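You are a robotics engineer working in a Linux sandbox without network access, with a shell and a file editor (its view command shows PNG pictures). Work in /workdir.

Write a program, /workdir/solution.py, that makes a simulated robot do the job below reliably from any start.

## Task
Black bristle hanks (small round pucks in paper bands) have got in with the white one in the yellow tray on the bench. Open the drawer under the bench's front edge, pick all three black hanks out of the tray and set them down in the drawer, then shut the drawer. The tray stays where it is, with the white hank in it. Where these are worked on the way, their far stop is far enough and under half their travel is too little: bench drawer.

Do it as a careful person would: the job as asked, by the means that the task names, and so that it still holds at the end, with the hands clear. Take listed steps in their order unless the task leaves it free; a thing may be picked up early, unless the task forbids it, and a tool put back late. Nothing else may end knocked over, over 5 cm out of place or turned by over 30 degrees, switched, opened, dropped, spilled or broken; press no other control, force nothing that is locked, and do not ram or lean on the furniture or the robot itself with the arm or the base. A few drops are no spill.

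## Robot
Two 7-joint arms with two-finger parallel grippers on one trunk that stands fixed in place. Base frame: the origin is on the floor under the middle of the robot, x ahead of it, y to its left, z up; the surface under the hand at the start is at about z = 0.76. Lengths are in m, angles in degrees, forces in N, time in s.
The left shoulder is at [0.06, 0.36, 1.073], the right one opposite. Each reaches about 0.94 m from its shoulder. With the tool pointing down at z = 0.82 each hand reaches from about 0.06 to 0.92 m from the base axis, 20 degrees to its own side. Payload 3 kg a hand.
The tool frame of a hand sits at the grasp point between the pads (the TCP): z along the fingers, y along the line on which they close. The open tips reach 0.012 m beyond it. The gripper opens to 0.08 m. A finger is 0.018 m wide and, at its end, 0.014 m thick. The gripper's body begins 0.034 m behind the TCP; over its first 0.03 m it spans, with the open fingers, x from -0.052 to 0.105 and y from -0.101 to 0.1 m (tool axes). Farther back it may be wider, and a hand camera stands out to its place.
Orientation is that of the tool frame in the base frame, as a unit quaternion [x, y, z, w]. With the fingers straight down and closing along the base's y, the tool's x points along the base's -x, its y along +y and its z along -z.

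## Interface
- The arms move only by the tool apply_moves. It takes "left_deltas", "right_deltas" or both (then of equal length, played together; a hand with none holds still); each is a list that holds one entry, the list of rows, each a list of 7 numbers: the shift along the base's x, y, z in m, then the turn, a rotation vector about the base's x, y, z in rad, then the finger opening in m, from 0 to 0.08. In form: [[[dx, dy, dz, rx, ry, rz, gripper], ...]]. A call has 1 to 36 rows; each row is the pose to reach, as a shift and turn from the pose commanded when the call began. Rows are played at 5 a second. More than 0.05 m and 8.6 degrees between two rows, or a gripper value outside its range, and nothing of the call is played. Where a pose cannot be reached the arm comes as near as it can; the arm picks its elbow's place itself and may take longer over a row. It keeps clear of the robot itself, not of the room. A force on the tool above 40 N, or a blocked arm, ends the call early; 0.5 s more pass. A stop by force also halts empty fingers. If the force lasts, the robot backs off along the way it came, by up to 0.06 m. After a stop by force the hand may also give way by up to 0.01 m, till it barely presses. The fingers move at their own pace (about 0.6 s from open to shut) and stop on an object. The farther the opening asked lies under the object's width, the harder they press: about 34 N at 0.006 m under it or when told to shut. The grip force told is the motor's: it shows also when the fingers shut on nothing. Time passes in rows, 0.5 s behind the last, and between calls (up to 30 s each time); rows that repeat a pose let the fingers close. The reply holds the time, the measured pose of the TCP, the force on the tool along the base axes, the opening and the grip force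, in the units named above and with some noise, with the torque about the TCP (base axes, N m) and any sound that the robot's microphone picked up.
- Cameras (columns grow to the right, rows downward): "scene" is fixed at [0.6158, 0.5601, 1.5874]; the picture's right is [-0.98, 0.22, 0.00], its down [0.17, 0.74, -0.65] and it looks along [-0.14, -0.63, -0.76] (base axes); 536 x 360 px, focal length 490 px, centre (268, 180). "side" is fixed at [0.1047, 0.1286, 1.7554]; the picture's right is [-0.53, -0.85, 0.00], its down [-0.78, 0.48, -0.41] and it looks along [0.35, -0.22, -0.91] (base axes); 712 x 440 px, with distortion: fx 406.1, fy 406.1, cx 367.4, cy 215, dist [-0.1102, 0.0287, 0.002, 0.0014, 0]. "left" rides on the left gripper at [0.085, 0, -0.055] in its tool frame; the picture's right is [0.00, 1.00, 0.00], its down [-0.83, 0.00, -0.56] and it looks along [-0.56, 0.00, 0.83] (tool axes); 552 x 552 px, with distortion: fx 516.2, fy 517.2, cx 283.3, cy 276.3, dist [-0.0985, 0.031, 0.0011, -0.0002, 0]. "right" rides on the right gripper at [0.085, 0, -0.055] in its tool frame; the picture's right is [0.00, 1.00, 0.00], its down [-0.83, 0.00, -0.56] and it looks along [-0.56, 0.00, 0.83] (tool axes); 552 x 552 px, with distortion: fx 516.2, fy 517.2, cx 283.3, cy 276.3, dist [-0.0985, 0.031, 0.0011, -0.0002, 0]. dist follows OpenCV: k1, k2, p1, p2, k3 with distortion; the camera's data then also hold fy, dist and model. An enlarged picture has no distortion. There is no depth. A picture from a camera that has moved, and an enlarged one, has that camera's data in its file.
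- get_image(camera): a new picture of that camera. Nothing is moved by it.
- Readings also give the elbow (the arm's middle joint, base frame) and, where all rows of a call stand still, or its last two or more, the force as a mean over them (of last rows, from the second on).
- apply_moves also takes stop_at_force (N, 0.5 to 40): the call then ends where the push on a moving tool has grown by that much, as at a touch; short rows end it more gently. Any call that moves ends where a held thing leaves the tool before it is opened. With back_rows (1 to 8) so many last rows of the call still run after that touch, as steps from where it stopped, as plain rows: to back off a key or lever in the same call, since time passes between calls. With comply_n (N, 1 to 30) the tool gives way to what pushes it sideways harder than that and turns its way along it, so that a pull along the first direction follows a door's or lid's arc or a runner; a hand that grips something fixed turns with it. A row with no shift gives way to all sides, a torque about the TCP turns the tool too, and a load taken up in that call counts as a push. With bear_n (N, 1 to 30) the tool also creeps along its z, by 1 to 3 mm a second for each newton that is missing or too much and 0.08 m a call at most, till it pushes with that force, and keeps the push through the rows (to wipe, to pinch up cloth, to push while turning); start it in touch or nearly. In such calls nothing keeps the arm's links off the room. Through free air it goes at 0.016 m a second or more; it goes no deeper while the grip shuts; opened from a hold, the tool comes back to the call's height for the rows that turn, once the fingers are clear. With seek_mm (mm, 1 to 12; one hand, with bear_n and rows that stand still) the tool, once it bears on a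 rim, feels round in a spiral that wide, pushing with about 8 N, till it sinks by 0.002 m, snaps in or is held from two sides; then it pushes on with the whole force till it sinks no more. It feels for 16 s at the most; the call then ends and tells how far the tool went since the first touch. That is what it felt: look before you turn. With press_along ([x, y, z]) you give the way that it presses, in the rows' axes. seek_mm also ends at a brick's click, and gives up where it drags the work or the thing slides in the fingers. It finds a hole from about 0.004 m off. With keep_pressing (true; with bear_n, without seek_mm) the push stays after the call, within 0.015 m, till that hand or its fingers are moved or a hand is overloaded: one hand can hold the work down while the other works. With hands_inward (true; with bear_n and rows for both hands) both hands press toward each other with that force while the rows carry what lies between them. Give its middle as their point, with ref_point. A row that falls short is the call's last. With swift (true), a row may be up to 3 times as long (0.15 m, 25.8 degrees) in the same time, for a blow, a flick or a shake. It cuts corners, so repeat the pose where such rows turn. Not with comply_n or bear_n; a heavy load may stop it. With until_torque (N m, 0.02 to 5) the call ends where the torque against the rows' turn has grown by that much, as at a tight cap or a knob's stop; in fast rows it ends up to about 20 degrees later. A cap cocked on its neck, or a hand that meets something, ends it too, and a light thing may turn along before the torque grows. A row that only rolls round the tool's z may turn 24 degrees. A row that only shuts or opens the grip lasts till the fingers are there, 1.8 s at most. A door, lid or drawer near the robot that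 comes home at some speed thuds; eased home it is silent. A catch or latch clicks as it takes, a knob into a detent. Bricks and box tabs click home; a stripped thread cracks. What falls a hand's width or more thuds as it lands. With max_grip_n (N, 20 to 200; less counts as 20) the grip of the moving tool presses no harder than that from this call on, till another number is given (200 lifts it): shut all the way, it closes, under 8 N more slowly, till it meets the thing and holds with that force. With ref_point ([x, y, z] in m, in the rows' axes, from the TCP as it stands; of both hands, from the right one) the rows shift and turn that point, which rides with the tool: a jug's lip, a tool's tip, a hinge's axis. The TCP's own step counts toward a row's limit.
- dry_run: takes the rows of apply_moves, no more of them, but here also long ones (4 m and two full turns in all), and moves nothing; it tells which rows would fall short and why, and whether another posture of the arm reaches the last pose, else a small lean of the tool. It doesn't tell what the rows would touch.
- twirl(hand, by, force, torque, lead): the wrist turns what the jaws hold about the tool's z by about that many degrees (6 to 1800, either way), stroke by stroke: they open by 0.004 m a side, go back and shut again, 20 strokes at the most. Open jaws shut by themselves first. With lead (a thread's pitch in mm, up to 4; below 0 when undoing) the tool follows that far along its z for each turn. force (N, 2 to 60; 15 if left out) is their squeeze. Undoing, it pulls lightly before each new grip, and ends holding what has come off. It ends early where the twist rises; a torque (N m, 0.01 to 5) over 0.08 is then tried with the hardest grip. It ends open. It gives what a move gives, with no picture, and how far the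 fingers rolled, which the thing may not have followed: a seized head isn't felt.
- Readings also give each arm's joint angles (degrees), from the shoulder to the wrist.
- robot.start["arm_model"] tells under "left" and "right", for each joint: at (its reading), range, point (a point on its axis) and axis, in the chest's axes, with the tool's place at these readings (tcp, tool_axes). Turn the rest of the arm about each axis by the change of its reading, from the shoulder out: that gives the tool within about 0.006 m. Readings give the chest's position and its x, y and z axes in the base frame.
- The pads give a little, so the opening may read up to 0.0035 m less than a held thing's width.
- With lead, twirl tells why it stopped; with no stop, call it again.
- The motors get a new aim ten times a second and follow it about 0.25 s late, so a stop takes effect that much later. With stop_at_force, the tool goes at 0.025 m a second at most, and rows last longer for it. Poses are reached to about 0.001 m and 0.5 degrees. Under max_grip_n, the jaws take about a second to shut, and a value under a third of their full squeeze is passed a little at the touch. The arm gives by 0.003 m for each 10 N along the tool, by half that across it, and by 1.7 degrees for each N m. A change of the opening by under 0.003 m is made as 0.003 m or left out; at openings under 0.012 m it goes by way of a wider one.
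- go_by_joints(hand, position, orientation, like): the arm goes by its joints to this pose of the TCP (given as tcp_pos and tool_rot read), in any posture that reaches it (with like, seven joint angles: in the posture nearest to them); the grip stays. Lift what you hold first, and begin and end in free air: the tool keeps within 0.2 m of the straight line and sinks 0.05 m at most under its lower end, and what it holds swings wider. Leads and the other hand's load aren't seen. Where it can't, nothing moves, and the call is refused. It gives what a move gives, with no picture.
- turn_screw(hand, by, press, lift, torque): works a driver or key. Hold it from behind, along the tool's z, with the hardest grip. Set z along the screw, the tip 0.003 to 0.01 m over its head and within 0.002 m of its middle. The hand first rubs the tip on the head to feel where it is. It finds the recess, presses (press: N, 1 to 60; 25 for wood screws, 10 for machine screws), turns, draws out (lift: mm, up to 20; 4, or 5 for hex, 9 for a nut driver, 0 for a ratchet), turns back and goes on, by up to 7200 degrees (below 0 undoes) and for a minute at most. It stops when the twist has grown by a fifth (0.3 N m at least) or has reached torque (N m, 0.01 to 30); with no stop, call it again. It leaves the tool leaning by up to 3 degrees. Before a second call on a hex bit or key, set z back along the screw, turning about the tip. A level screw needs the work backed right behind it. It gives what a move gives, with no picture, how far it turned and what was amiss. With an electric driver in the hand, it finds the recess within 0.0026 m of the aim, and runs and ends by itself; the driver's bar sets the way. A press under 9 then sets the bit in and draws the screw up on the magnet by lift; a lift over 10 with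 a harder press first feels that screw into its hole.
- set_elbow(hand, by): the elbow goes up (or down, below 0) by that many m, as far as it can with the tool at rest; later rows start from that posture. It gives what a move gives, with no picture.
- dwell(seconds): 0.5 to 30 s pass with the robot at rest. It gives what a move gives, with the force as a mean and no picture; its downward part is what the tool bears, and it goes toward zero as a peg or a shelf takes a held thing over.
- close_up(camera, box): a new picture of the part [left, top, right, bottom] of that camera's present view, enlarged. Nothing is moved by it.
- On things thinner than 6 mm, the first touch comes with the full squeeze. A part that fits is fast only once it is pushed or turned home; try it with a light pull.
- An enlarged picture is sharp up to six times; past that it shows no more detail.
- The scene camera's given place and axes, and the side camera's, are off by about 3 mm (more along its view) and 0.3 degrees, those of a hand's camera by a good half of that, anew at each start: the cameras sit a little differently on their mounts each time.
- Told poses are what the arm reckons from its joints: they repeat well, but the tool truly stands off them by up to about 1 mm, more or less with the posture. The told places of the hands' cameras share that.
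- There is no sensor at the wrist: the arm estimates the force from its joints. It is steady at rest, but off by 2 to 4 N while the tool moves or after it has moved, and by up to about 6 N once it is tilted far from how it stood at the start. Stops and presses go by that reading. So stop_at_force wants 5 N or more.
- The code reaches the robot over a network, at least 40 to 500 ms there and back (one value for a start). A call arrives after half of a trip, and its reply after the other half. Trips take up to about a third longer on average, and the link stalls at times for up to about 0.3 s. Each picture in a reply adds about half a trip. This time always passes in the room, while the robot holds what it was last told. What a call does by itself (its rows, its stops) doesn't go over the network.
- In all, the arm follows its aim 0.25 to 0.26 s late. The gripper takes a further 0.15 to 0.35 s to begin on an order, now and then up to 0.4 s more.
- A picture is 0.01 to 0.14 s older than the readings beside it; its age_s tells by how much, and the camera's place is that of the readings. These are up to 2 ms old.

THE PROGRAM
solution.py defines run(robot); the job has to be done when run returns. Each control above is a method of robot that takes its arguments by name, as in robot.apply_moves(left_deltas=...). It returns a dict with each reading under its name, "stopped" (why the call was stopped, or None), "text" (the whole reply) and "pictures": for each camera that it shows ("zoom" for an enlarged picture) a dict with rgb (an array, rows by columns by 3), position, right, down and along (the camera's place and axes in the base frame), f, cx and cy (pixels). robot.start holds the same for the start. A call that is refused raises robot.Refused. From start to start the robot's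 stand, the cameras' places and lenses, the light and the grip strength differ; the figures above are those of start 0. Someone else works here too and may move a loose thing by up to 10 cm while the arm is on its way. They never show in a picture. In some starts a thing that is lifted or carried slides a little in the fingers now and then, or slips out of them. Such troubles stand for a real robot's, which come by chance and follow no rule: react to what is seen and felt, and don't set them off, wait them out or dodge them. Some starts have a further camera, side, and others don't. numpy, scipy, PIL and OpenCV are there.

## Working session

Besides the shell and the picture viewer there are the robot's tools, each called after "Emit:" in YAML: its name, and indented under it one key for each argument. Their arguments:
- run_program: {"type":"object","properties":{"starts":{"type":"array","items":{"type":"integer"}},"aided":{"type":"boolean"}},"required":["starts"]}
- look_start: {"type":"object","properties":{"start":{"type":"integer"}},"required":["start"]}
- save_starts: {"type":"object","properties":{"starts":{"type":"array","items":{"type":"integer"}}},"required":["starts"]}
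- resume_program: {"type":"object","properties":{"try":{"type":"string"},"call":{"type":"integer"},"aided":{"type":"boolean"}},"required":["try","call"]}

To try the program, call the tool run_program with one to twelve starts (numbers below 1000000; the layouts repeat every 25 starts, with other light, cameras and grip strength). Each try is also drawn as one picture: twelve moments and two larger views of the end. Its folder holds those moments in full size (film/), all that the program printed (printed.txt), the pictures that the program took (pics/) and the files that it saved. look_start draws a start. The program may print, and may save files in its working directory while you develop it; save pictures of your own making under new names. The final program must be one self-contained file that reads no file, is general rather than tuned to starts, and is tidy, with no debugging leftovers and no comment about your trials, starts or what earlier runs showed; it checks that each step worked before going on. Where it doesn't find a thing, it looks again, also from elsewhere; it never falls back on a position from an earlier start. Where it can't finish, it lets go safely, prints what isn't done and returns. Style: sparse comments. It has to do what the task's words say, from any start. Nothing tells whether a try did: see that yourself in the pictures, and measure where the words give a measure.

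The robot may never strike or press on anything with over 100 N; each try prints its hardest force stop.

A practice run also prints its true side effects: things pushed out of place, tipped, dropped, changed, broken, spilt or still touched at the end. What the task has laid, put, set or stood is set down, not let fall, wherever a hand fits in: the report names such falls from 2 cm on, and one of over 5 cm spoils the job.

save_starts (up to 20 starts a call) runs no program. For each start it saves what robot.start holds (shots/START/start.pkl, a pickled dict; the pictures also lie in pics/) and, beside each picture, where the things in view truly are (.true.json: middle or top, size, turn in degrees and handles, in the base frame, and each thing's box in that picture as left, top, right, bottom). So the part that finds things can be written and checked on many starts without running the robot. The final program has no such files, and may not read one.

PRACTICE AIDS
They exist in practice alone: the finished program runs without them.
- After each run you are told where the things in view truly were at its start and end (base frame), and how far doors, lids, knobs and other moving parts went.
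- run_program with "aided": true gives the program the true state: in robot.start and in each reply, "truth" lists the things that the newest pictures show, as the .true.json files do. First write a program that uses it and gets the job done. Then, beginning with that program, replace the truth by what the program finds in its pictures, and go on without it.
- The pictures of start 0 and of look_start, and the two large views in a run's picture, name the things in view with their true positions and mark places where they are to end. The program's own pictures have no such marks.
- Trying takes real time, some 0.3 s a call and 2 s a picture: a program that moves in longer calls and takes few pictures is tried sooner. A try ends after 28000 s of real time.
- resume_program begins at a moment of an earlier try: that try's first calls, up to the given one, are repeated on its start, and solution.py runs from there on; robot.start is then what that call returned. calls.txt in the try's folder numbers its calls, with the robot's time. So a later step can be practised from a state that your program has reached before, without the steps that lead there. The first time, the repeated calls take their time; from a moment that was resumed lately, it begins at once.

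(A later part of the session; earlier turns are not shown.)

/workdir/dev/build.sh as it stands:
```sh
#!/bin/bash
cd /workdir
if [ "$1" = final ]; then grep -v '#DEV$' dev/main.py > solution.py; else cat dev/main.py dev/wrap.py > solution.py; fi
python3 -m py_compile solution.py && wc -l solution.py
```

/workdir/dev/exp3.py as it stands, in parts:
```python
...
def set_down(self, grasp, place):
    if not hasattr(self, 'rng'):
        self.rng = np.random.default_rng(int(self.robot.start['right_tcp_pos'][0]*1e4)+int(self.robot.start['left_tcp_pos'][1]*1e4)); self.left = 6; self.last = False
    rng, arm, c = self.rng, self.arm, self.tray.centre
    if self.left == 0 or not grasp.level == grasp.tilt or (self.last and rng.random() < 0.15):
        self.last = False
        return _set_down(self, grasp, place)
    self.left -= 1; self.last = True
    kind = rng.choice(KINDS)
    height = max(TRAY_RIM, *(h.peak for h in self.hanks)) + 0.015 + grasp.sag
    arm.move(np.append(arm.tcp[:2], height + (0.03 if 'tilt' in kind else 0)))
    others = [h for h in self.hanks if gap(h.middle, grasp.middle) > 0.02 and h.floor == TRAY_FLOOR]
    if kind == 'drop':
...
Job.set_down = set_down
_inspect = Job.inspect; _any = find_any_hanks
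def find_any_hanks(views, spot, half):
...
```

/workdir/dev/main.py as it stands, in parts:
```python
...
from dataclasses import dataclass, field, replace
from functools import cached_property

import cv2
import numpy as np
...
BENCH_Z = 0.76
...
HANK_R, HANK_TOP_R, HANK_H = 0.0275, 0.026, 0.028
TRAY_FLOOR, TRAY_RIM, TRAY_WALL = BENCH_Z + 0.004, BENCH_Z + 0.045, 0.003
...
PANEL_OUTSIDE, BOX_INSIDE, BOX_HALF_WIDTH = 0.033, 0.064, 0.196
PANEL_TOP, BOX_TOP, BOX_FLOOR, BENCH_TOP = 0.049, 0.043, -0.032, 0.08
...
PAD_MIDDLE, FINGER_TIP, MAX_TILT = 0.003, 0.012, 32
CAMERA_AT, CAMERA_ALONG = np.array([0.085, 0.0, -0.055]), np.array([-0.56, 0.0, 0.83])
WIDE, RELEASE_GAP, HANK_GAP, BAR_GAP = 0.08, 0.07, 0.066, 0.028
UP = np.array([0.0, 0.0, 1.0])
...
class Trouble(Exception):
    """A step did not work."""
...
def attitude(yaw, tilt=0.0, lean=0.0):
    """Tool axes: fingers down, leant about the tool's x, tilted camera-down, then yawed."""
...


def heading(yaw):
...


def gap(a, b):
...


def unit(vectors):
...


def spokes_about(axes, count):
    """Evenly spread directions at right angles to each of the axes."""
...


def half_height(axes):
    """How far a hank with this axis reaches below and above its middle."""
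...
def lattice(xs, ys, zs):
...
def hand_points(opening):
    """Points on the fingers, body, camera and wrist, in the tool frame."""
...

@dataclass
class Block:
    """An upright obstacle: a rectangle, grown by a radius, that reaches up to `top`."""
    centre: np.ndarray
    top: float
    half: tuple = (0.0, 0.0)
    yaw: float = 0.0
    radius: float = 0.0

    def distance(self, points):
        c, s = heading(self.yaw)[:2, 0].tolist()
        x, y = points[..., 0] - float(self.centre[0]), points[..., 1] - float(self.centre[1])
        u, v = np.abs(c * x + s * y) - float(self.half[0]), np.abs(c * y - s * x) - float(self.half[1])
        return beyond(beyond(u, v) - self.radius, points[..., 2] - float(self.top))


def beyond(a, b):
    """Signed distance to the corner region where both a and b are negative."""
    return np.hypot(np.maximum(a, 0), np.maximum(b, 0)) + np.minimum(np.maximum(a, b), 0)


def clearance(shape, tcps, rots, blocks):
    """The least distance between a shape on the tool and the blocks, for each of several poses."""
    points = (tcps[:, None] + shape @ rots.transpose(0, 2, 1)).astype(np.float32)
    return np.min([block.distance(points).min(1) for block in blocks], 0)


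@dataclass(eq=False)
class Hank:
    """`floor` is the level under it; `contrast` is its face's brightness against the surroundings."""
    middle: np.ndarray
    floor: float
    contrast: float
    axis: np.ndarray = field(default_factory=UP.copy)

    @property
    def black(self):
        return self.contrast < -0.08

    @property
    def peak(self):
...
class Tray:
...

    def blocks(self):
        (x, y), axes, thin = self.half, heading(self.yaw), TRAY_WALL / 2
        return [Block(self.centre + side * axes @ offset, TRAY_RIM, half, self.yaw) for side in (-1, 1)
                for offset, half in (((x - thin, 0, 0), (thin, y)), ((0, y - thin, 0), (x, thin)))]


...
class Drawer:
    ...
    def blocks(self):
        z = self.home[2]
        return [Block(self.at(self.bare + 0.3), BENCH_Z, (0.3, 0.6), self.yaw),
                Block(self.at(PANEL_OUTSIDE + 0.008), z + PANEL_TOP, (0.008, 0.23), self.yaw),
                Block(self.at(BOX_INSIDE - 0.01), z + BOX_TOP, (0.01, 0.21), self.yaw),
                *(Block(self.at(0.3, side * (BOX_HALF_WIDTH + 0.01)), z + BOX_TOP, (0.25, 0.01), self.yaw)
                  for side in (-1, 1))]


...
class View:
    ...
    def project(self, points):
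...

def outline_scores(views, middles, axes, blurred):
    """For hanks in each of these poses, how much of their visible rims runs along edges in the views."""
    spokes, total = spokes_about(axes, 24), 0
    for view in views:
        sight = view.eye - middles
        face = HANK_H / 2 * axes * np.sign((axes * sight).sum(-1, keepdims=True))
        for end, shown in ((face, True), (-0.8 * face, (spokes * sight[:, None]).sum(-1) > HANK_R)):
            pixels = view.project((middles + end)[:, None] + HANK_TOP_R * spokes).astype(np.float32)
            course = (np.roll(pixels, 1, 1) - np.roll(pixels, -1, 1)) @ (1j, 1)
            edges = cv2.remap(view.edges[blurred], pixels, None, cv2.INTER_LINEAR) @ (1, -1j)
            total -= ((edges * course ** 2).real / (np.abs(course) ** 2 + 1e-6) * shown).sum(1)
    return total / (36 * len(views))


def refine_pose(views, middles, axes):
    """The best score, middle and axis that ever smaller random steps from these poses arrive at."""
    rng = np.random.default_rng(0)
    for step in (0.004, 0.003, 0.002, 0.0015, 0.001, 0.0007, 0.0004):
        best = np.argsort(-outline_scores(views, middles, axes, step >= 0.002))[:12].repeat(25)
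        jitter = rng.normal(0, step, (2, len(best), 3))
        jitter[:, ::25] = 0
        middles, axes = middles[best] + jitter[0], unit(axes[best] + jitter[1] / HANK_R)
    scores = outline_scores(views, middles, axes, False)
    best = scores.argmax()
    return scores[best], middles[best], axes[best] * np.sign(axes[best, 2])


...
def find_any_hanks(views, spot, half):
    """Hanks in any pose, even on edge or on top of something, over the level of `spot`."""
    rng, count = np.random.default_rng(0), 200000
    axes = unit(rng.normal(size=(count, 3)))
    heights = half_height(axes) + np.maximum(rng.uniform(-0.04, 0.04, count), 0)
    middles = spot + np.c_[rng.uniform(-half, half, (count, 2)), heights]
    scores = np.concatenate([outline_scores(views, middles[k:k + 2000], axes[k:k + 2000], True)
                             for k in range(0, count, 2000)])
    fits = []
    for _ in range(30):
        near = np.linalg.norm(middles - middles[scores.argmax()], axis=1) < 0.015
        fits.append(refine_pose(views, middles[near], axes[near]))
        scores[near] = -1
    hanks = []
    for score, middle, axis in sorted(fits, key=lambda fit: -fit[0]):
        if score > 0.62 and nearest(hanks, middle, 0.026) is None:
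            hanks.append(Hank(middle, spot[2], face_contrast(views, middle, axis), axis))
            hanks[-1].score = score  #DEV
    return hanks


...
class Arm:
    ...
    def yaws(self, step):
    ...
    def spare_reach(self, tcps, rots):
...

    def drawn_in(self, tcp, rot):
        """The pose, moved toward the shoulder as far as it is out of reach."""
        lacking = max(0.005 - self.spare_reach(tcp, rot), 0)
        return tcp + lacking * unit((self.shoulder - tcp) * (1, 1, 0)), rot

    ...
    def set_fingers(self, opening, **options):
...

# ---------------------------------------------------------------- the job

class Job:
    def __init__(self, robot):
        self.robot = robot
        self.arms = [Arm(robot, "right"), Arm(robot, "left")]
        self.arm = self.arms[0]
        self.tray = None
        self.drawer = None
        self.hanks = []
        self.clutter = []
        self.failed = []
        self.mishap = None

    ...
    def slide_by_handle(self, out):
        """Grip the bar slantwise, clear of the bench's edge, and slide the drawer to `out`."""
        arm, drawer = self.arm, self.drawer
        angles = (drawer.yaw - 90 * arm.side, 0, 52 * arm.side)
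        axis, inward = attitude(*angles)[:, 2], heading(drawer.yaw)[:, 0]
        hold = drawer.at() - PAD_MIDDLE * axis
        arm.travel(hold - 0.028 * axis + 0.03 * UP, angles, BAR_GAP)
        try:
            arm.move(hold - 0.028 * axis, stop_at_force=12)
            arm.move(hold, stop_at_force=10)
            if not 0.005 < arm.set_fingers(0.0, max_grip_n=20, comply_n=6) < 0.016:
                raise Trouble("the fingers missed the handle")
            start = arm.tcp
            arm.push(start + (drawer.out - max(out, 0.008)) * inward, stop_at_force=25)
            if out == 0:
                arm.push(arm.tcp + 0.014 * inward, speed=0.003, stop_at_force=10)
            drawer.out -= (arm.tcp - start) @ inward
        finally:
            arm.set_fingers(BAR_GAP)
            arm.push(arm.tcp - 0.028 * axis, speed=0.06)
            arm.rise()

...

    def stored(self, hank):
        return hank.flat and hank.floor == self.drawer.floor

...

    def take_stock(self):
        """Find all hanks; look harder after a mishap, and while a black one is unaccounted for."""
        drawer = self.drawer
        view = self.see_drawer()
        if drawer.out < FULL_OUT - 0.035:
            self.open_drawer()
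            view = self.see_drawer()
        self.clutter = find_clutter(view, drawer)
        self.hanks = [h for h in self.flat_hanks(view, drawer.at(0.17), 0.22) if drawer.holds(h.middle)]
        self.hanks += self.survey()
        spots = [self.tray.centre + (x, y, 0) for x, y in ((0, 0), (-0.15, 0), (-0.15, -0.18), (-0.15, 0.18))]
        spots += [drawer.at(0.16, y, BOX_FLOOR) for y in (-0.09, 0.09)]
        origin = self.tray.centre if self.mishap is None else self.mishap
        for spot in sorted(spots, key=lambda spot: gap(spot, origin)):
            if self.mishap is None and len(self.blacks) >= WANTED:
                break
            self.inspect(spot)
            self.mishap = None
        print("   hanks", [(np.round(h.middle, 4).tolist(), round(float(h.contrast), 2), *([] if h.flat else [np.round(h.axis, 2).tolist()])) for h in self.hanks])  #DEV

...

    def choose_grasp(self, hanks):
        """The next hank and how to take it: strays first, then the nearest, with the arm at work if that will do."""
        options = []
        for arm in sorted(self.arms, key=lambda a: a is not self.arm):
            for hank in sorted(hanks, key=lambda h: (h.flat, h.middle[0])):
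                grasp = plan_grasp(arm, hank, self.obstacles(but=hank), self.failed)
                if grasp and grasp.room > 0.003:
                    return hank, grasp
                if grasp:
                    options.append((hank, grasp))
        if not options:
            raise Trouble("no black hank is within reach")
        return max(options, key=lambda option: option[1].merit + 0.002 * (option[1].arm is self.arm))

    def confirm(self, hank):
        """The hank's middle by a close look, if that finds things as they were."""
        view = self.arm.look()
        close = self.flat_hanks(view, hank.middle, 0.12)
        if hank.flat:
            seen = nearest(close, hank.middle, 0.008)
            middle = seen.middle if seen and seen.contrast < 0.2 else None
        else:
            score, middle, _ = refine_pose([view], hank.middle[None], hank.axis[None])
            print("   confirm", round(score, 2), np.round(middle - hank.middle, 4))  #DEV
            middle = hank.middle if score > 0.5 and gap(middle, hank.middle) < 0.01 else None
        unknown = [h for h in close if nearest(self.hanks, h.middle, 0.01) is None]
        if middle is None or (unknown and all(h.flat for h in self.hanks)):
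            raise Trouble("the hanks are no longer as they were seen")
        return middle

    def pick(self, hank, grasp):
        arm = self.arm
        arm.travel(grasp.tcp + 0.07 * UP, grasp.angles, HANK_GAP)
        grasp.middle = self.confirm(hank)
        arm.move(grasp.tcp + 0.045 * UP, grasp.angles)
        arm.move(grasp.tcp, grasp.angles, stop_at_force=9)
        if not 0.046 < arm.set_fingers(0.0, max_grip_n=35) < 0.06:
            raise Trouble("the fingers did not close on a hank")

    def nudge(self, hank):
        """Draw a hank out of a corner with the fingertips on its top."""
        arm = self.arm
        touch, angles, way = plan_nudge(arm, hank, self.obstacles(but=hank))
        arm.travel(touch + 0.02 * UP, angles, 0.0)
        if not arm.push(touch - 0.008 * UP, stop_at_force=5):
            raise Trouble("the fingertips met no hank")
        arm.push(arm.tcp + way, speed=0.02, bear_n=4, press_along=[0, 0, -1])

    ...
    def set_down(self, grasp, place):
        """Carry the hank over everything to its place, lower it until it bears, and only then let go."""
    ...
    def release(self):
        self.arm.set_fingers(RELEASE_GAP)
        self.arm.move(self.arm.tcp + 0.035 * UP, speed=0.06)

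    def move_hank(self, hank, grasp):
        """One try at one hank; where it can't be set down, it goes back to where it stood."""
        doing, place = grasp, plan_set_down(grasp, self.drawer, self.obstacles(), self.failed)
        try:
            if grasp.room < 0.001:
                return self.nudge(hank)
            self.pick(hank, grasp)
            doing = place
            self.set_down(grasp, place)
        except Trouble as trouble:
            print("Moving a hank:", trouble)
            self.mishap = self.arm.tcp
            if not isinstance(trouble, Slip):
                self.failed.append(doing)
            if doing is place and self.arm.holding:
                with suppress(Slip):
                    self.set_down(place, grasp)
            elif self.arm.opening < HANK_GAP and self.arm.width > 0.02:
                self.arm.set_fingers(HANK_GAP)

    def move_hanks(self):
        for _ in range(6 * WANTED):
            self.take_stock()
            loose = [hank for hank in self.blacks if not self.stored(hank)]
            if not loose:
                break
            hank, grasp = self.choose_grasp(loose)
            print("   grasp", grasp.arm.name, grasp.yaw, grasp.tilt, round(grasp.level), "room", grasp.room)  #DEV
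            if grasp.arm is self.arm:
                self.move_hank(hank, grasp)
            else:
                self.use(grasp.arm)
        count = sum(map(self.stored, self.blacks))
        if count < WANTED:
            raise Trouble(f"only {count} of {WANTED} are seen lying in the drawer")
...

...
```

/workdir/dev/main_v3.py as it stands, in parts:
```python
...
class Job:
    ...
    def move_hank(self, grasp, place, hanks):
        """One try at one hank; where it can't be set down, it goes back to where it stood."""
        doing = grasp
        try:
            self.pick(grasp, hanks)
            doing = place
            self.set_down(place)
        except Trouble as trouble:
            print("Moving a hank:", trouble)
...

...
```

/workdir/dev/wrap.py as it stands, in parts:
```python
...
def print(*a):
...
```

```bash
cd /workdir/dev; cp main.py main_v4.py; cat > ed1.py <<'EOF'
s = open('main.py').read()
def rep(a, b, n=1):
    global s
    assert s.count(a) == n, (s.count(a), a)
    s = s.replace(a, b)
def block(start, end, new):
    global s
    i = s.index(start); j = s.index(end, i)
    s = s[:i] + new + s[j:]

block('def outline_scores', 'def refine_pose', '''def outline_scores(views, middles, axes, blurred):
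    """For hanks in each of these poses, how well the outline runs along edges, lengthwise and crosswise alike."""
    spokes, total = spokes_about(axes, 24), 0
    for view in views:
        sight = view.eye - middles
        face = (HANK_H / 2 * axes * np.sign((axes * sight).sum(-1, keepdims=True)))[:, None]
        flank = HANK_R * unit(np.cross(axes, sight))[:, None]
        seam = face * np.linspace(-0.6, 0.6, 4)[:, None]
        curves = (face + HANK_TOP_R * spokes, HANK_R * spokes - 0.8 * face, seam - flank, seam + flank)
        pixels = [view.project(middles[:, None] + curve).astype(np.float32) for curve in curves]
        course = unit(np.hstack([np.gradient(p, axis=1) for p in pixels]) + 1e-6) @ (1j, 1)
        edges = cv2.remap(view.edges[blurred], np.hstack(pixels), None, cv2.INTER_LINEAR) @ (1, -1j)
        fit = -(edges * course ** 2).real
        shown = np.ones(fit.shape)
        shown[:, 24:48] = (spokes * sight[:, None]).sum(-1) > HANK_R
        lengthwise = (course * course[:, -1:].conj()).real ** 2
        total += np.minimum(*(np.average(fit, 1, shown * share) for share in (lengthwise, 1 - lengthwise)))
    return total / len(views)


''')
rep('score > 0.62 and', 'score > 0.52 and')

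block('''    def blocks(self):
        (x, y), axes, thin''', '@dataclass\nclass Drawer', '''    def blocks(self, inside=False):
        """The tray as a whole, or for a hand that works inside it, its walls and the space just beyond them."""
        if not inside:
            return [Block(self.centre, TRAY_RIM, self.half, self.yaw)]
        (x, y), axes, thick = self.half - TRAY_WALL, heading(self.yaw), 0.02
        return [Block(self.centre + side * axes @ offset, TRAY_RIM, half, self.yaw) for side in (-1, 1)
                for offset, half in (((x + thick, 0, 0), (thick, y)), ((0, y + thick, 0), (x, thick)))]


''')
rep('''                Block(self.at(BOX_INSIDE - 0.01), z + BOX_TOP, (0.01, 0.21), self.yaw),
                *(Block(self.at(0.3, side * (BOX_HALF_WIDTH + 0.01)), z + BOX_TOP, (0.25, 0.01), self.yaw)''',
'''                Block(self.at(BOX_INSIDE - 0.02), z + BOX_TOP, (0.02, 0.21), self.yaw),
                *(Block(self.at(0.3, side * (BOX_HALF_WIDTH + 0.02)), z + BOX_TOP, (0.25, 0.02), self.yaw)''')
rep('WIDE, RELEASE_GAP, HANK_GAP, BAR_GAP = 0.08, 0.07, 0.066, 0.028', 'WIDE, BAR_GAP, PICK_PLAY, RELEASE_PLAY = 0.08, 0.028, 0.011, 0.015')

rep('''    def drawn_in(self''', '''    def reaches(self, tcps, rots):
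        """Below the bench's top, the wrist can't bend the fingers far outward."""
        outward = (rots[..., 2] * unit((tcps - self.shoulder) * (1, 1, 0))).sum(-1)
        return (self.spare_reach(tcps, rots) > 0.008) & ((outward < 0.3) | (tcps[..., 2] > BENCH_Z))

    def drawn_in(self''')

block('@dataclass\nclass Grasp', '# ---------------------------------------------------------------- the job', '''@dataclass
class Grasp:
    """A hank between fingers that are `span` apart; `offset` and `axis` are its middle and axis in the tool frame."""
    arm: Arm
    middle: np.ndarray
    yaw: float
    tilt: float
    span: float
    offset: np.ndarray
    axis: np.ndarray
    room: float
    merit: float

    @property
    def angles(self):
        return self.yaw, self.tilt, 0

    @property
    def tcp(self):
        return self.middle - attitude(*self.angles) @ self.offset

    @property
    def sag(self):
        """How far the hank hangs below the TCP."""
        return self.tcp[2] - self.middle[2] + half_height(attitude(*self.angles) @ self.axis)


def likeness(arm, middles, yaws, failed):
    """How many of the failed poses each of these resembles."""
    return sum((np.linalg.norm(middles - pose.middle, axis=-1) < 0.025) * (np.abs(yaws - pose.yaw) < 25)
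               for pose in failed if pose.arm is arm)


def plan_grasp(arm, hank, blocks, failed, by_faces=False):
    """The reachable grasp, across the hank's band or its faces, that keeps the hand farthest from the blocks."""
    yaw, tilt, rise = lattice(arm.yaws(5), np.arange(-MAX_TILT, MAX_TILT + 1, 4), (0.003, 0.006, 0.009)).T
    rots = attitude(yaw, tilt)
    axes = hank.axis @ rots
    if by_faces:
        span, upward, askew, level = HANK_H, 2.5 * UP, np.hypot(axes[:, 0], axes[:, 2]), 0 * tilt
    else:
        span, upward, askew = 2 * HANK_R, hank.axis, np.abs(axes[:, 1])
        level = np.abs((np.degrees(np.arctan2(axes[:, 0], axes[:, 2])) + 90) % 180 - 90)
    tcps = hank.middle + rise[:, None] * upward - PAD_MIDDLE * rots[..., 2]
    keep = arm.reaches(tcps, rots) & (askew < 0.2) & (level < MAX_TILT + 45)
    if not keep.any():
        return None
    room = np.full(len(keep), -1.0)
    room[keep] = clearance(hand_points(span + PICK_PLAY), tcps[keep], rots[keep], blocks)
    merit = (np.minimum(room, 0.008) - 0.25 * rise - 5e-5 * (np.abs(tilt) + level) - 8e-6 * np.abs(yaw)
             - 0.01 * askew - 1e-4 * np.maximum(level - MAX_TILT, 0) - 0.004 * likeness(arm, hank.middle, yaw, failed))
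    k = merit.argmax()
    return Grasp(arm, hank.middle, yaw[k], tilt[k], span, (hank.middle - tcps[k]) @ rots[k], axes[k], room[k], merit[k])


def plan_set_down(grasp, drawer, blocks, failed):
    """The same hold, with the hank as flat as may be, at a roomy place in the drawer that leaves its middle free."""
    arm, tilts = grasp.arm, np.arange(-MAX_TILT, MAX_TILT + 1.0)
    heights = half_height(attitude(0, tilts) @ grasp.axis)
    flattest = (heights + 5e-5 * np.abs(tilts)).argmin()
    tilt, height = tilts[flattest], heights[flattest]
    x, y, yaw = lattice(np.arange(BOX_INSIDE + 0.04, drawer.bare - 0.035, 0.01), np.arange(-0.15, 0.151, 0.015),
                        arm.yaws(15)).T
    spots = drawer.at(z=BOX_FLOOR) + np.c_[x, y, 0 * x] @ heading(drawer.yaw).T
    middles, rots = spots + height * UP, attitude(yaw, tilt)
    tcps = middles - rots @ grasp.offset
    room = np.minimum(clearance(hand_points(grasp.span + RELEASE_PLAY)[::3], tcps, rots, blocks),
                      np.min([block.distance(spots) for block in blocks], 0) - HANK_R - (height - HANK_H / 2))
    usable = (room > 0.003) & arm.reaches(tcps, rots)
    if not usable.any():
        raise Trouble("there is no room for a hank in the drawer")
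    merit = (np.minimum(room, 0.012) + 0.03 * np.abs(y) - 0.02 * x - 2e-5 * np.abs(yaw)
             - 0.006 * likeness(arm, middles, yaw, failed))
    k = (merit + usable).argmax()
    print("   set-down", np.round(middles[k], 3), yaw[k], "room", round(room[k], 4), "tilt", tilt)  #DEV
    return replace(grasp, middle=middles[k], yaw=yaw[k], tilt=tilt)


def plan_nudge(arm, hank, blocks, tried):
    """Where and how shut fingertips bear on a hemmed-in hank, and the short way they draw it."""
    ways = 0.025 * spokes_about(UP, 24)
    stops = hank.middle + np.multiply.outer((0.4, 1.0), ways)
    room = np.min([block.distance(stops) for block in blocks if block.top > hank.floor + 0.01], 0)
    repeats = sum(unit(ways) @ unit(way) > 0.8 for start, way in tried if gap(start, hank.middle) < 0.015)
    way = ways[(room[1] + 2 * np.minimum(room[0], HANK_R) - 0.02 * repeats).argmax()]
    yaw, tilt, _ = lattice(arm.yaws(15), np.arange(-MAX_TILT, MAX_TILT + 1, 8), (0,)).T
    rots = attitude(yaw, tilt)
    tcps = np.append(hank.middle[:2], hank.peak) - FINGER_TIP * rots[..., 2]
    room = np.min([np.minimum(clearance(hand_points(0.0), at, rots, blocks), arm.spare_reach(at, rots))
                   for at in (tcps, tcps + way)], 0)
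    k = (np.minimum(room, 0.008) - 1e-4 * np.abs(tilt) - 8e-6 * np.abs(yaw)).argmax()
    print("   nudge", np.round(way, 3), yaw[k], tilt[k], "room", room[k])  #DEV
    if room[k] < 0.002:
        raise Trouble("no finger gets at the hank")
    return tcps[k], (yaw[k], tilt[k], 0), way


''')

rep('''        self.failed = []
''', '''        self.placed = []
        self.failed = []
        self.nudges = []
''')
rep('''            if not 0.005 < arm.set_fingers(0.0, max_grip_n=20, comply_n=6) < 0.016:''',
'''            arm.set_fingers(0.016, max_grip_n=20)
            if not 0.005 < arm.set_fingers(0.0, comply_n=6) < 0.014:''')

block('    def stored(self', '    def take_stock', '''    def in_drawer(self, hank):
        return hank.floor == self.drawer.floor

    def stored(self, hank):
        """It lies flat where one was set down."""
        return hank.flat and any(gap(hank.middle, self.drawer.at() + spot) < 0.025 for spot in self.placed)

    def obstacles(self, but=None):
        blocks = self.drawer.blocks() + [hank.block() for hank in self.hanks if hank is not but]
        if but is None:
            return blocks + self.tray.blocks() + self.clutter
        floor = Block(but.middle, but.floor - 0.005, (0.3, 0.3))
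        clutter = [block for block in self.clutter if block.distance(but.middle) > 0.015]
        return blocks + self.tray.blocks(inside=but.floor == TRAY_FLOOR) + clutter + [floor]

''')

block('    def choose_grasp', '    def confirm', '''    def choose_grasp(self):
        """The next hank and how to take it: strays first, then the nearest, with the arm at work if that will do."""
        loose = sorted((h for h in self.blacks if not self.stored(h)), key=lambda h: (h.flat, h.middle[0]))
        arms = sorted(self.arms, key=lambda arm: arm is not self.arm)
        cramped = []
        for arm, hank, by_faces in product(arms, loose, (False, True)):
            inside = self.in_drawer(hank)
            if inside and (by_faces or sum(gap(pose.middle, hank.middle) < 0.025 for pose in self.failed) > 1):
                continue
            grasp = plan_grasp(arm, hank, self.obstacles(but=hank), self.failed, by_faces)
            if grasp and grasp.room > 0.003:
                return hank, grasp
            if grasp and not inside:
                cramped.append((hank, grasp))
        return max(cramped, key=lambda pair: pair[1].merit + 0.002 * (pair[1].arm is self.arm), default=(None, None))

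''')
rep('from functools import cached_property\n', 'from functools import cached_property\nfrom itertools import product\n')
rep('grasp.angles, HANK_GAP)', 'grasp.angles, grasp.span + PICK_PLAY)')
rep('''        if not 0.046 < arm.set_fingers(0.0, max_grip_n=35) < 0.06:''', '''        if not -0.009 < arm.set_fingers(0.0, max_grip_n=35) - grasp.span < 0.005:''')
rep('''        touch, angles, way = plan_nudge(arm, hank, self.obstacles(but=hank))
''', '''        touch, angles, way = plan_nudge(arm, hank, self.obstacles(but=hank), self.nudges)
        self.nudges.append((hank.middle, way))
''')
rep('''        self.arm.set_fingers(RELEASE_GAP)
''', '''        self.arm.set_fingers(min(self.arm.width + RELEASE_PLAY + 0.002, WIDE))
''')
rep('''            self.set_down(grasp, place)
        except''', '''            self.set_down(grasp, place)
            self.placed.append(place.middle - self.drawer.at())
        except''')
rep('''            elif self.arm.opening < HANK_GAP and self.arm.width > 0.02:
                self.arm.set_fingers(HANK_GAP)''', '''            elif self.arm.holding:
                self.release()''')
rep('''            loose = [hank for hank in self.blacks if not self.stored(hank)]
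            if not loose:
                break
            hank, grasp = self.choose_grasp(loose)
            print("   grasp", grasp.arm.name, grasp.yaw, grasp.tilt, round(grasp.level), "room", grasp.room)  #DEV
''', '''            hank, grasp = self.choose_grasp()
            if hank is None:
                break
            print("   grasp", np.round(hank.middle, 3), grasp.arm.name, grasp.yaw, grasp.tilt, grasp.span, "room %.4f" % grasp.room)  #DEV
''')
rep('count = sum(map(self.stored, self.blacks))', 'count = sum(map(self.in_drawer, self.blacks))')
open('main.py', 'w').write(s)
EOF
python3 ed1.py && ./build.sh; grep -n "level" main.py
```

```text
1154 solution.py
125:    """`floor` is the level under it; `contrast` is its face's brightness against the surroundings."""
256:    """A level grid of points 1 mm apart; rows run along its x, columns along its y."""
385:    """Hanks in any pose, even on edge or on top of something, over the level of `spot`."""
406:    """The tray stands where its yellow outline covers both the bench's level and the rim's."""
449:    """The middle of the handle's bar on the level of `centre`: a short, thin, bright ridge."""
690:        span, upward, askew, level = HANK_H, 2.5 * UP, np.hypot(axes[:, 0], axes[:, 2]), 0 * tilt
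693:        level = np.abs((np.degrees(np.arctan2(axes[:, 0], axes[:, 2])) + 90) % 180 - 90)
695:    keep = arm.reaches(tcps, rots) & (askew < 0.2) & (level < MAX_TILT + 45)
700:    merit = (np.minimum(room, 0.008) - 0.25 * rise - 5e-5 * (np.abs(tilt) + level) - 8e-6 * np.abs(yaw)
701:             - 0.01 * askew - 1e-4 * np.maximum(level - MAX_TILT, 0) - 0.004 * likeness(arm, hank.middle, yaw, failed))
```

```bash
cd /workdir/dev; cat > ed.py <<'EOF'
class Ed:
    def __init__(self, f='main.py'): self.f = f; self.s = open(f).read()
    def rep(self, a, b, n=1):
        assert self.s.count(a) == n, (self.s.count(a), a)
        self.s = self.s.replace(a, b)
    def block(self, start, end, new):
        i = self.s.index(start); j = self.s.index(end, i)
        self.s = self.s[:i] + new + self.s[j:]
    def save(self): open(self.f, 'w').write(self.s)
EOF
python3 - <<'EOF'
from ed import Ed
e = Ed()
e.rep('0.08, 0.028, 0.011, 0.015', '0.08, 0.028, 0.011, 0.016')
e.rep('self.arm.width + RELEASE_PLAY + 0.002', 'self.arm.width + RELEASE_PLAY')
e.rep('''        doing, place = grasp, plan_set_down(grasp, self.drawer, self.obstacles(), self.failed)
        try:
            if grasp.room < 0.001:
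                return self.nudge(hank)
''', '''        doing = grasp
        try:
            if grasp.room < 0.001:
                return self.nudge(hank)
            place = plan_set_down(grasp, self.drawer, self.obstacles(), self.failed)
''')
e.rep('if doing is place and self.arm.holding', 'if doing is not grasp and self.arm.holding')
e.save()
x = Ed('exp3.py')
x.rep('not grasp.level == grasp.tilt', 'abs((attitude(*grasp.angles) @ grasp.axis)[2]) < 0.99 or grasp.middle[2] < 0.75')
x.s = x.s[:x.s.index('_inspect = Job.inspect')]
x.save()
EOF
cat main.py exp3.py wrap.py > ../solution.py; python3 -m py_compile ../solution.py
```

```text
(no output)
```

Emit:
run_program:
  starts: [41,42,43,44,45,51]
  aided: true

```text
start 41: the program ran to its end; ended at 1127 s after 419 calls; force stops 0; side effects: black hank/cap tipped; black hank/cap tipped; black hank/cap was pushed out of place; black hank/cap came off; picture: runs/017_start41/film.png
truly, at the start (base frame, m): bench drawer middle [0.708, -0.07, 0.669], slid to 0.0 (shut 0.0, open 0.25); black bristle hank middle [0.755, -0.056, 0.778], turned -90.0 degrees; black bristle hank middle [0.755, 0.028, 0.778], turned -90.0 degrees; black bristle hank middle [0.855, -0.056, 0.778], turned -90.0 degrees; paper band middle [0.755, 0.028, 0.778], turned -90.0 degrees; paper band middle [0.755, -0.056, 0.778], turned -90.0 degrees; yellow hank tray middle [0.803, -0.014, 0.782], turned -90.0 degrees; bristle hank middle [0.855, 0.028, 0.778], turned -90.0 degrees; paper band middle [0.855, 0.028, 0.778], turned -90.0 degrees
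truly, at the end (base frame, m): bench drawer middle [0.708, -0.07, 0.669], slid to -0.0 (shut 0.0, open 0.25); black bristle hank middle [0.736, 0.003, 0.662], turned 54.0 degrees; black bristle hank middle [0.677, -0.086, 0.675], turned -87.0 degrees; black bristle hank middle [0.756, -0.147, 0.662], turned 27.0 degrees
truly, parts that move: bench drawer slides from 0 (shut) to 250 (open) mm: 0 at the start, 0 to 243.1 on the way, -0 at the end; blue rod lock knob turns from 0 (shut) to 120 (open) degrees: -0 at the start, -0 to -0 on the way, -0 at the end; taped feeder weight slides from 50 (shut) to 158 (open) mm: 49.4 at the start, 49.4 to 49.4 on the way, 49.4 at the end; black feeder lever turns from 0 (shut) to 8 (open) degrees: -0 at the start, -0 to -0 on the way, -0 at the end; white clamp lever turns from 0 (shut) to 60 (open) degrees: 0 at the start, 0 to 0 on the way, 0 at the end; picker slide slides from 0 (shut) to 22 (open) mm: -0 at the start, -0 to -0 on the way, -0 at the end; clamp jaw slides from 0 (shut) to 8 (open) mm: 0 at the start, 0 to 0 on the way, 0 at the end
Moving a hank: the hank slipped out of the fingers
Moving a hank: stopped in row 5 (right hand): the force on the tool changed by as much as was asked; the commanded pose now lies on the row's line, as far along as the tool got
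cpu 164.3

start 42: the program ran to its end; ended at 879 s after 318 calls; force stops 0; side effects: black hank was dropped, not set down; black bristle hank was let fall 14 cm into its place; picture: runs/017_start42/film.png
truly, at the start (base frame, m): bench drawer middle [0.708, -0.07, 0.669], slid to 0.0 (shut 0.0, open 0.25); black bristle hank middle [0.755, -0.056, 0.778], turned -90.0 degrees; black bristle hank middle [0.755, 0.028, 0.778], turned -90.0 degrees; black bristle hank middle [0.855, -0.056, 0.778], turned -90.0 degrees; paper band middle [0.755, 0.028, 0.778], turned -90.0 degrees; paper band middle [0.755, -0.056, 0.778], turned -90.0 degrees; yellow hank tray middle [0.803, -0.014, 0.782], turned -90.0 degrees; dotted arm cloth middle [0.91, -0.292, 0.766], its own corners [[0.847, -0.159, 0.763], [0.875, -0.431, 0.763], [0.88, -0.432, 0.769], [0.853, -0.161, 0.769]], 53% lying open; bristle hank middle [0.855, 0.028, 0.778], turned -90.0 degrees; paper band middle [0.855, 0.028, 0.778], turned -90.0 degrees; bristle hank middle [0.9, 0.322, 0.774], turned -20.0 degrees; paper band middle [0.9, 0.322, 0.774], turned -20.0 degrees; paper band middle [0.855, -0.056, 0.778], turned -90.0 degrees
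truly, at the end (base frame, m): bench drawer middle [0.708, -0.07, 0.669], slid to -0.0 (shut 0.0, open 0.25); black bristle hank middle [0.768, -0.013, 0.662], turned -90.0 degrees; black bristle hank middle [0.716, -0.159, 0.662], turned -91.0 degrees; black bristle hank middle [0.677, -0.082, 0.662], turned 93.0 degrees
truly, parts that move: bench drawer slides from 0 (shut) to 250 (open) mm: 0 at the start, 0 to 243.4 on the way, -0 at the end; blue rod lock knob turns from 0 (shut) to 120 (open) degrees: -0 at the start, -0 to -0 on the way, -0 at the end; taped feeder weight slides from 50 (shut) to 158 (open) mm: 49.4 at the start, 49.4 to 49.4 on the way, 49.4 at the end; black feeder lever turns from 0 (shut) to 8 (open) degrees: -0 at the start, -0 to -0 on the way, -0 at the end; picker slide slides from 0 (shut) to 22 (open) mm: -0 at the start, -0 to -0 on the way, -0 at the end; white clamp lever turns from 0 (shut) to 60 (open) degrees: 0 at the start, 0 to 0 on the way, 0 at the end
Moving a hank: the hanks are no longer as they were seen
Moving a hank: the hanks are no longer as they were seen
Moving a hank: stopped in row 7 (right hand): the held thing left the tool; the commanded pose is now the measured one
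cpu 108.4

start 43: the program ran to its end; ended at 1434 s after 491 calls; force stops 0; side effects: black hank/cap tipped; black hank/cap tipped; black hank/cap was dropped, not set down; picture: runs/017_start43/film.png
truly, at the start (base frame, m): bench drawer middle [0.658, -0.02, 0.669], slid to 0.0 (shut 0.0, open 0.25); black bristle hank middle [0.705, -0.006, 0.778], turned -90.0 degrees; black bristle hank middle [0.705, 0.078, 0.778], turned -90.0 degrees; black bristle hank middle [0.805, -0.006, 0.778], turned -90.0 degrees; paper band middle [0.705, 0.078, 0.778], turned -90.0 degrees; paper band middle [0.705, -0.006, 0.778], turned -90.0 degrees; yellow hank tray middle [0.753, 0.036, 0.782], turned -90.0 degrees; bristle hank middle [0.805, 0.078, 0.778], turned -90.0 degrees; paper band middle [0.805, 0.078, 0.778], turned -90.0 degrees; paper band middle [0.805, -0.006, 0.778], turned -90.0 degrees; blue rod lock knob middle [0.969, 0.314, 0.996], turned to -0.0 degrees (shut 0.0, open 120.0)
truly, at the end (base frame, m): bench drawer middle [0.658, -0.02, 0.669], slid to -0.0 (shut 0.0, open 0.25); black bristle hank middle [0.627, -0.155, 0.674], turned -175.0 degrees; black bristle hank middle [0.685, -0.063, 0.662], turned -1.0 degrees; black bristle hank middle [0.667, 0.069, 0.662], turned 24.0 degrees
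truly, parts that move: bench drawer slides from 0 (shut) to 250 (open) mm: 0 at the start, 0 to 242 on the way, -0 at the end; blue rod lock knob turns from 0 (shut) to 120 (open) degrees: -0 at the start, -0 to -0 on the way, -0 at the end; taped feeder weight slides from 50 (shut) to 158 (open) mm: 49.4 at the start, 49.4 to 49.4 on the way, 49.4 at the end; black feeder lever turns from 0 (shut) to 8 (open) degrees: -0 at the start, -0 to -0 on the way, -0 at the end; picker slide slides from 0 (shut) to 22 (open) mm: -0 at the start, -0 to -0 on the way, -0 at the end; white clamp lever turns from 0 (shut) to 60 (open) degrees: 0 at the start, 0 to 0 on the way, 0 at the end; clamp jaw slides from 0 (shut) to 8 (open) mm: 0 at the start, 0 to 0 on the way, 0 at the end
cpu 285.9

start 44: the program ran to its end; ended at 440 s after 178 calls; force stops 0; side effects: black hank/cap tipped; black hank/cap tipped; black hank/cap was dropped, not set down; picture: runs/017_start44/film.png
truly, at the start (base frame, m): bench drawer middle [0.708, -0.07, 0.669], slid to 0.0 (shut 0.0, open 0.25); black bristle hank middle [0.755, -0.056, 0.778], turned -90.0 degrees; black bristle hank middle [0.755, 0.028, 0.778], turned -90.0 degrees; black bristle hank middle [0.855, -0.056, 0.778], turned -90.0 degrees; paper band middle [0.755, 0.028, 0.778], turned -90.0 degrees; paper band middle [0.755, -0.056, 0.778], turned -90.0 degrees
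truly, at the end (base frame, m): bench drawer middle [0.708, -0.07, 0.669], slid to 0.0 (shut 0.0, open 0.25); black bristle hank middle [0.716, -0.161, 0.662], turned -41.0 degrees; black bristle hank middle [0.74, 0.01, 0.662], turned -52.0 degrees; black bristle hank middle [0.671, -0.04, 0.662], turned -127.0 degrees
truly, parts that move: bench drawer slides from 0 (shut) to 250 (open) mm: 0 at the start, 0 to 243.8 on the way, 0 at the end; black feeder lever turns from 0 (shut) to 8 (open) degrees: -0 at the start, -0 to -0 on the way, -0 at the end; picker slide slides from 0 (shut) to 22 (open) mm: -0 at the start, -0 to -0 on the way, -0 at the end; white clamp lever turns from 0 (shut) to 60 (open) degrees: 0 at the start, 0 to 0 on the way, 0 at the end
cpu 25.4

start 45: the program ran to its end; ended at 832 s after 322 calls; force stops 0; side effects: none; picture: runs/017_start45/film.png
truly, at the start (base frame, m): bench drawer middle [0.658, -0.02, 0.669], slid to 0.0 (shut 0.0, open 0.25); black bristle hank middle [0.705, -0.006, 0.778], turned -90.0 degrees; black bristle hank middle [0.705, 0.078, 0.778], turned -90.0 degrees; black bristle hank middle [0.805, -0.006, 0.778], turned -90.0 degrees; paper band middle [0.705, 0.078, 0.778], turned -90.0 degrees; paper band middle [0.705, -0.006, 0.778], turned -90.0 degrees; yellow hank tray middle [0.753, 0.036, 0.782], turned -90.0 degrees; bristle hank middle [0.805, 0.078, 0.778], turned -90.0 degrees; paper band middle [0.805, 0.078, 0.778], turned -90.0 degrees; dotted arm cloth middle [0.86, -0.242, 0.766], its own corners [[0.797, -0.109, 0.763], [0.825, -0.381, 0.763], [0.83, -0.382, 0.769], [0.803, -0.111, 0.769]], 53% lying open
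truly, at the end (base frame, m): bench drawer middle [0.658, -0.02, 0.669], slid to -0.0 (shut 0.0, open 0.25); black bristle hank middle [0.64, -0.095, 0.662], turned 88.0 degrees; black bristle hank middle [0.677, 0.041, 0.662], turned -100.0 degrees; black bristle hank middle [0.711, -0.084, 0.662], turned 117.0 degrees
truly, parts that move: bench drawer slides from 0 (shut) to 250 (open) mm: 0 at the start, 0 to 242.5 on the way, -0 at the end; taped feeder weight slides from 50 (shut) to 158 (open) mm: 49.4 at the start, 49.4 to 49.4 on the way, 49.4 at the end; black feeder lever turns from 0 (shut) to 8 (open) degrees: -0 at the start, -0 to -0 on the way, -0 at the end; picker slide slides from 0 (shut) to 22 (open) mm: -0 at the start, -0 to -0 on the way, -0 at the end; white clamp lever turns from 0 (shut) to 60 (open) degrees: 0 at the start, 0 to 0 on the way, 0 at the end; clamp jaw slides from 0 (shut) to 8 (open) mm: 0 at the start, 0 to 0 on the way, 0 at the end
Moving a hank: the hanks are no longer as they were seen
Moving a hank: stopped in row 6 (right hand): the held thing left the tool; the commanded pose is now the measured one
cpu 107.0

start 51: the program ran to its end; ended at 878 s after 313 calls; force stops 0; side effects: none; picture: runs/017_start51/film.png
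truly, at the start (base frame, m): bench drawer middle [0.658, 0.03, 0.669], slid to 0.0 (shut 0.0, open 0.25); black bristle hank middle [0.705, 0.044, 0.778], turned -90.0 degrees; black bristle hank middle [0.705, 0.128, 0.778], turned -90.0 degrees; black bristle hank middle [0.805, 0.044, 0.778], turned -90.0 degrees; paper band middle [0.705, 0.128, 0.778], turned -90.0 degrees; bristle hank middle [0.85, 0.422, 0.774], turned -20.0 degrees; paper band middle [0.85, 0.422, 0.774], turned -20.0 degrees; bristle hank middle [0.805, 0.128, 0.778], turned -90.0 degrees; paper band middle [0.805, 0.128, 0.778], turned -90.0 degrees; yellow hank tray middle [0.753, 0.086, 0.782], turned -90.0 degrees; paper band middle [0.705, 0.044, 0.778], turned -90.0 degrees; black feeder lever middle [0.922, 0.364, 0.831], turned to -0.0 degrees (shut 0.0, open 8.0); blue rod lock knob middle [0.969, 0.364, 0.996], turned to -0.0 degrees (shut 0.0, open 120.0); bristle hank middle [0.868, 0.485, 0.774], turned -90.0 degrees; paper band middle [0.868, 0.485, 0.774], turned -90.0 degrees; paper band middle [0.805, 0.044, 0.778], turned -90.0 degrees
truly, at the end (base frame, m): bench drawer middle [0.658, 0.03, 0.669], slid to -0.0 (shut 0.0, open 0.25); black bristle hank middle [0.651, -0.099, 0.675], turned 155.0 degrees; black bristle hank middle [0.666, 0.105, 0.674], turned 175.0 degrees; black bristle hank middle [0.626, -0.03, 0.675], turned -5.0 degrees
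truly, parts that move: bench drawer slides from 0 (shut) to 250 (open) mm: 0 at the start, 0 to 243.6 on the way, -0 at the end; black feeder lever turns from 0 (shut) to 8 (open) degrees: -0 at the start, -0 to -0 on the way, -0 at the end; blue rod lock knob turns from 0 (shut) to 120 (open) degrees: -0 at the start, -0 to -0 on the way, -0 at the end; taped feeder weight slides from 50 (shut) to 158 (open) mm: 49.4 at the start, 49.4 to 49.4 on the way, 49.4 at the end; picker slide slides from 0 (shut) to 22 (open) mm: -0 at the start, -0 to -0 on the way, -0 at the end; white clamp lever turns from 0 (shut) to 60 (open) degrees: 0 at the start, 0 to 0 on the way, 0 at the end; clamp jaw slides from 0 (shut) to 8 (open) mm: 0 at the start, 0 to 0 on the way, 0 at the end
Moving a hank: the hank slipped out of the fingers
cpu 143.4
```

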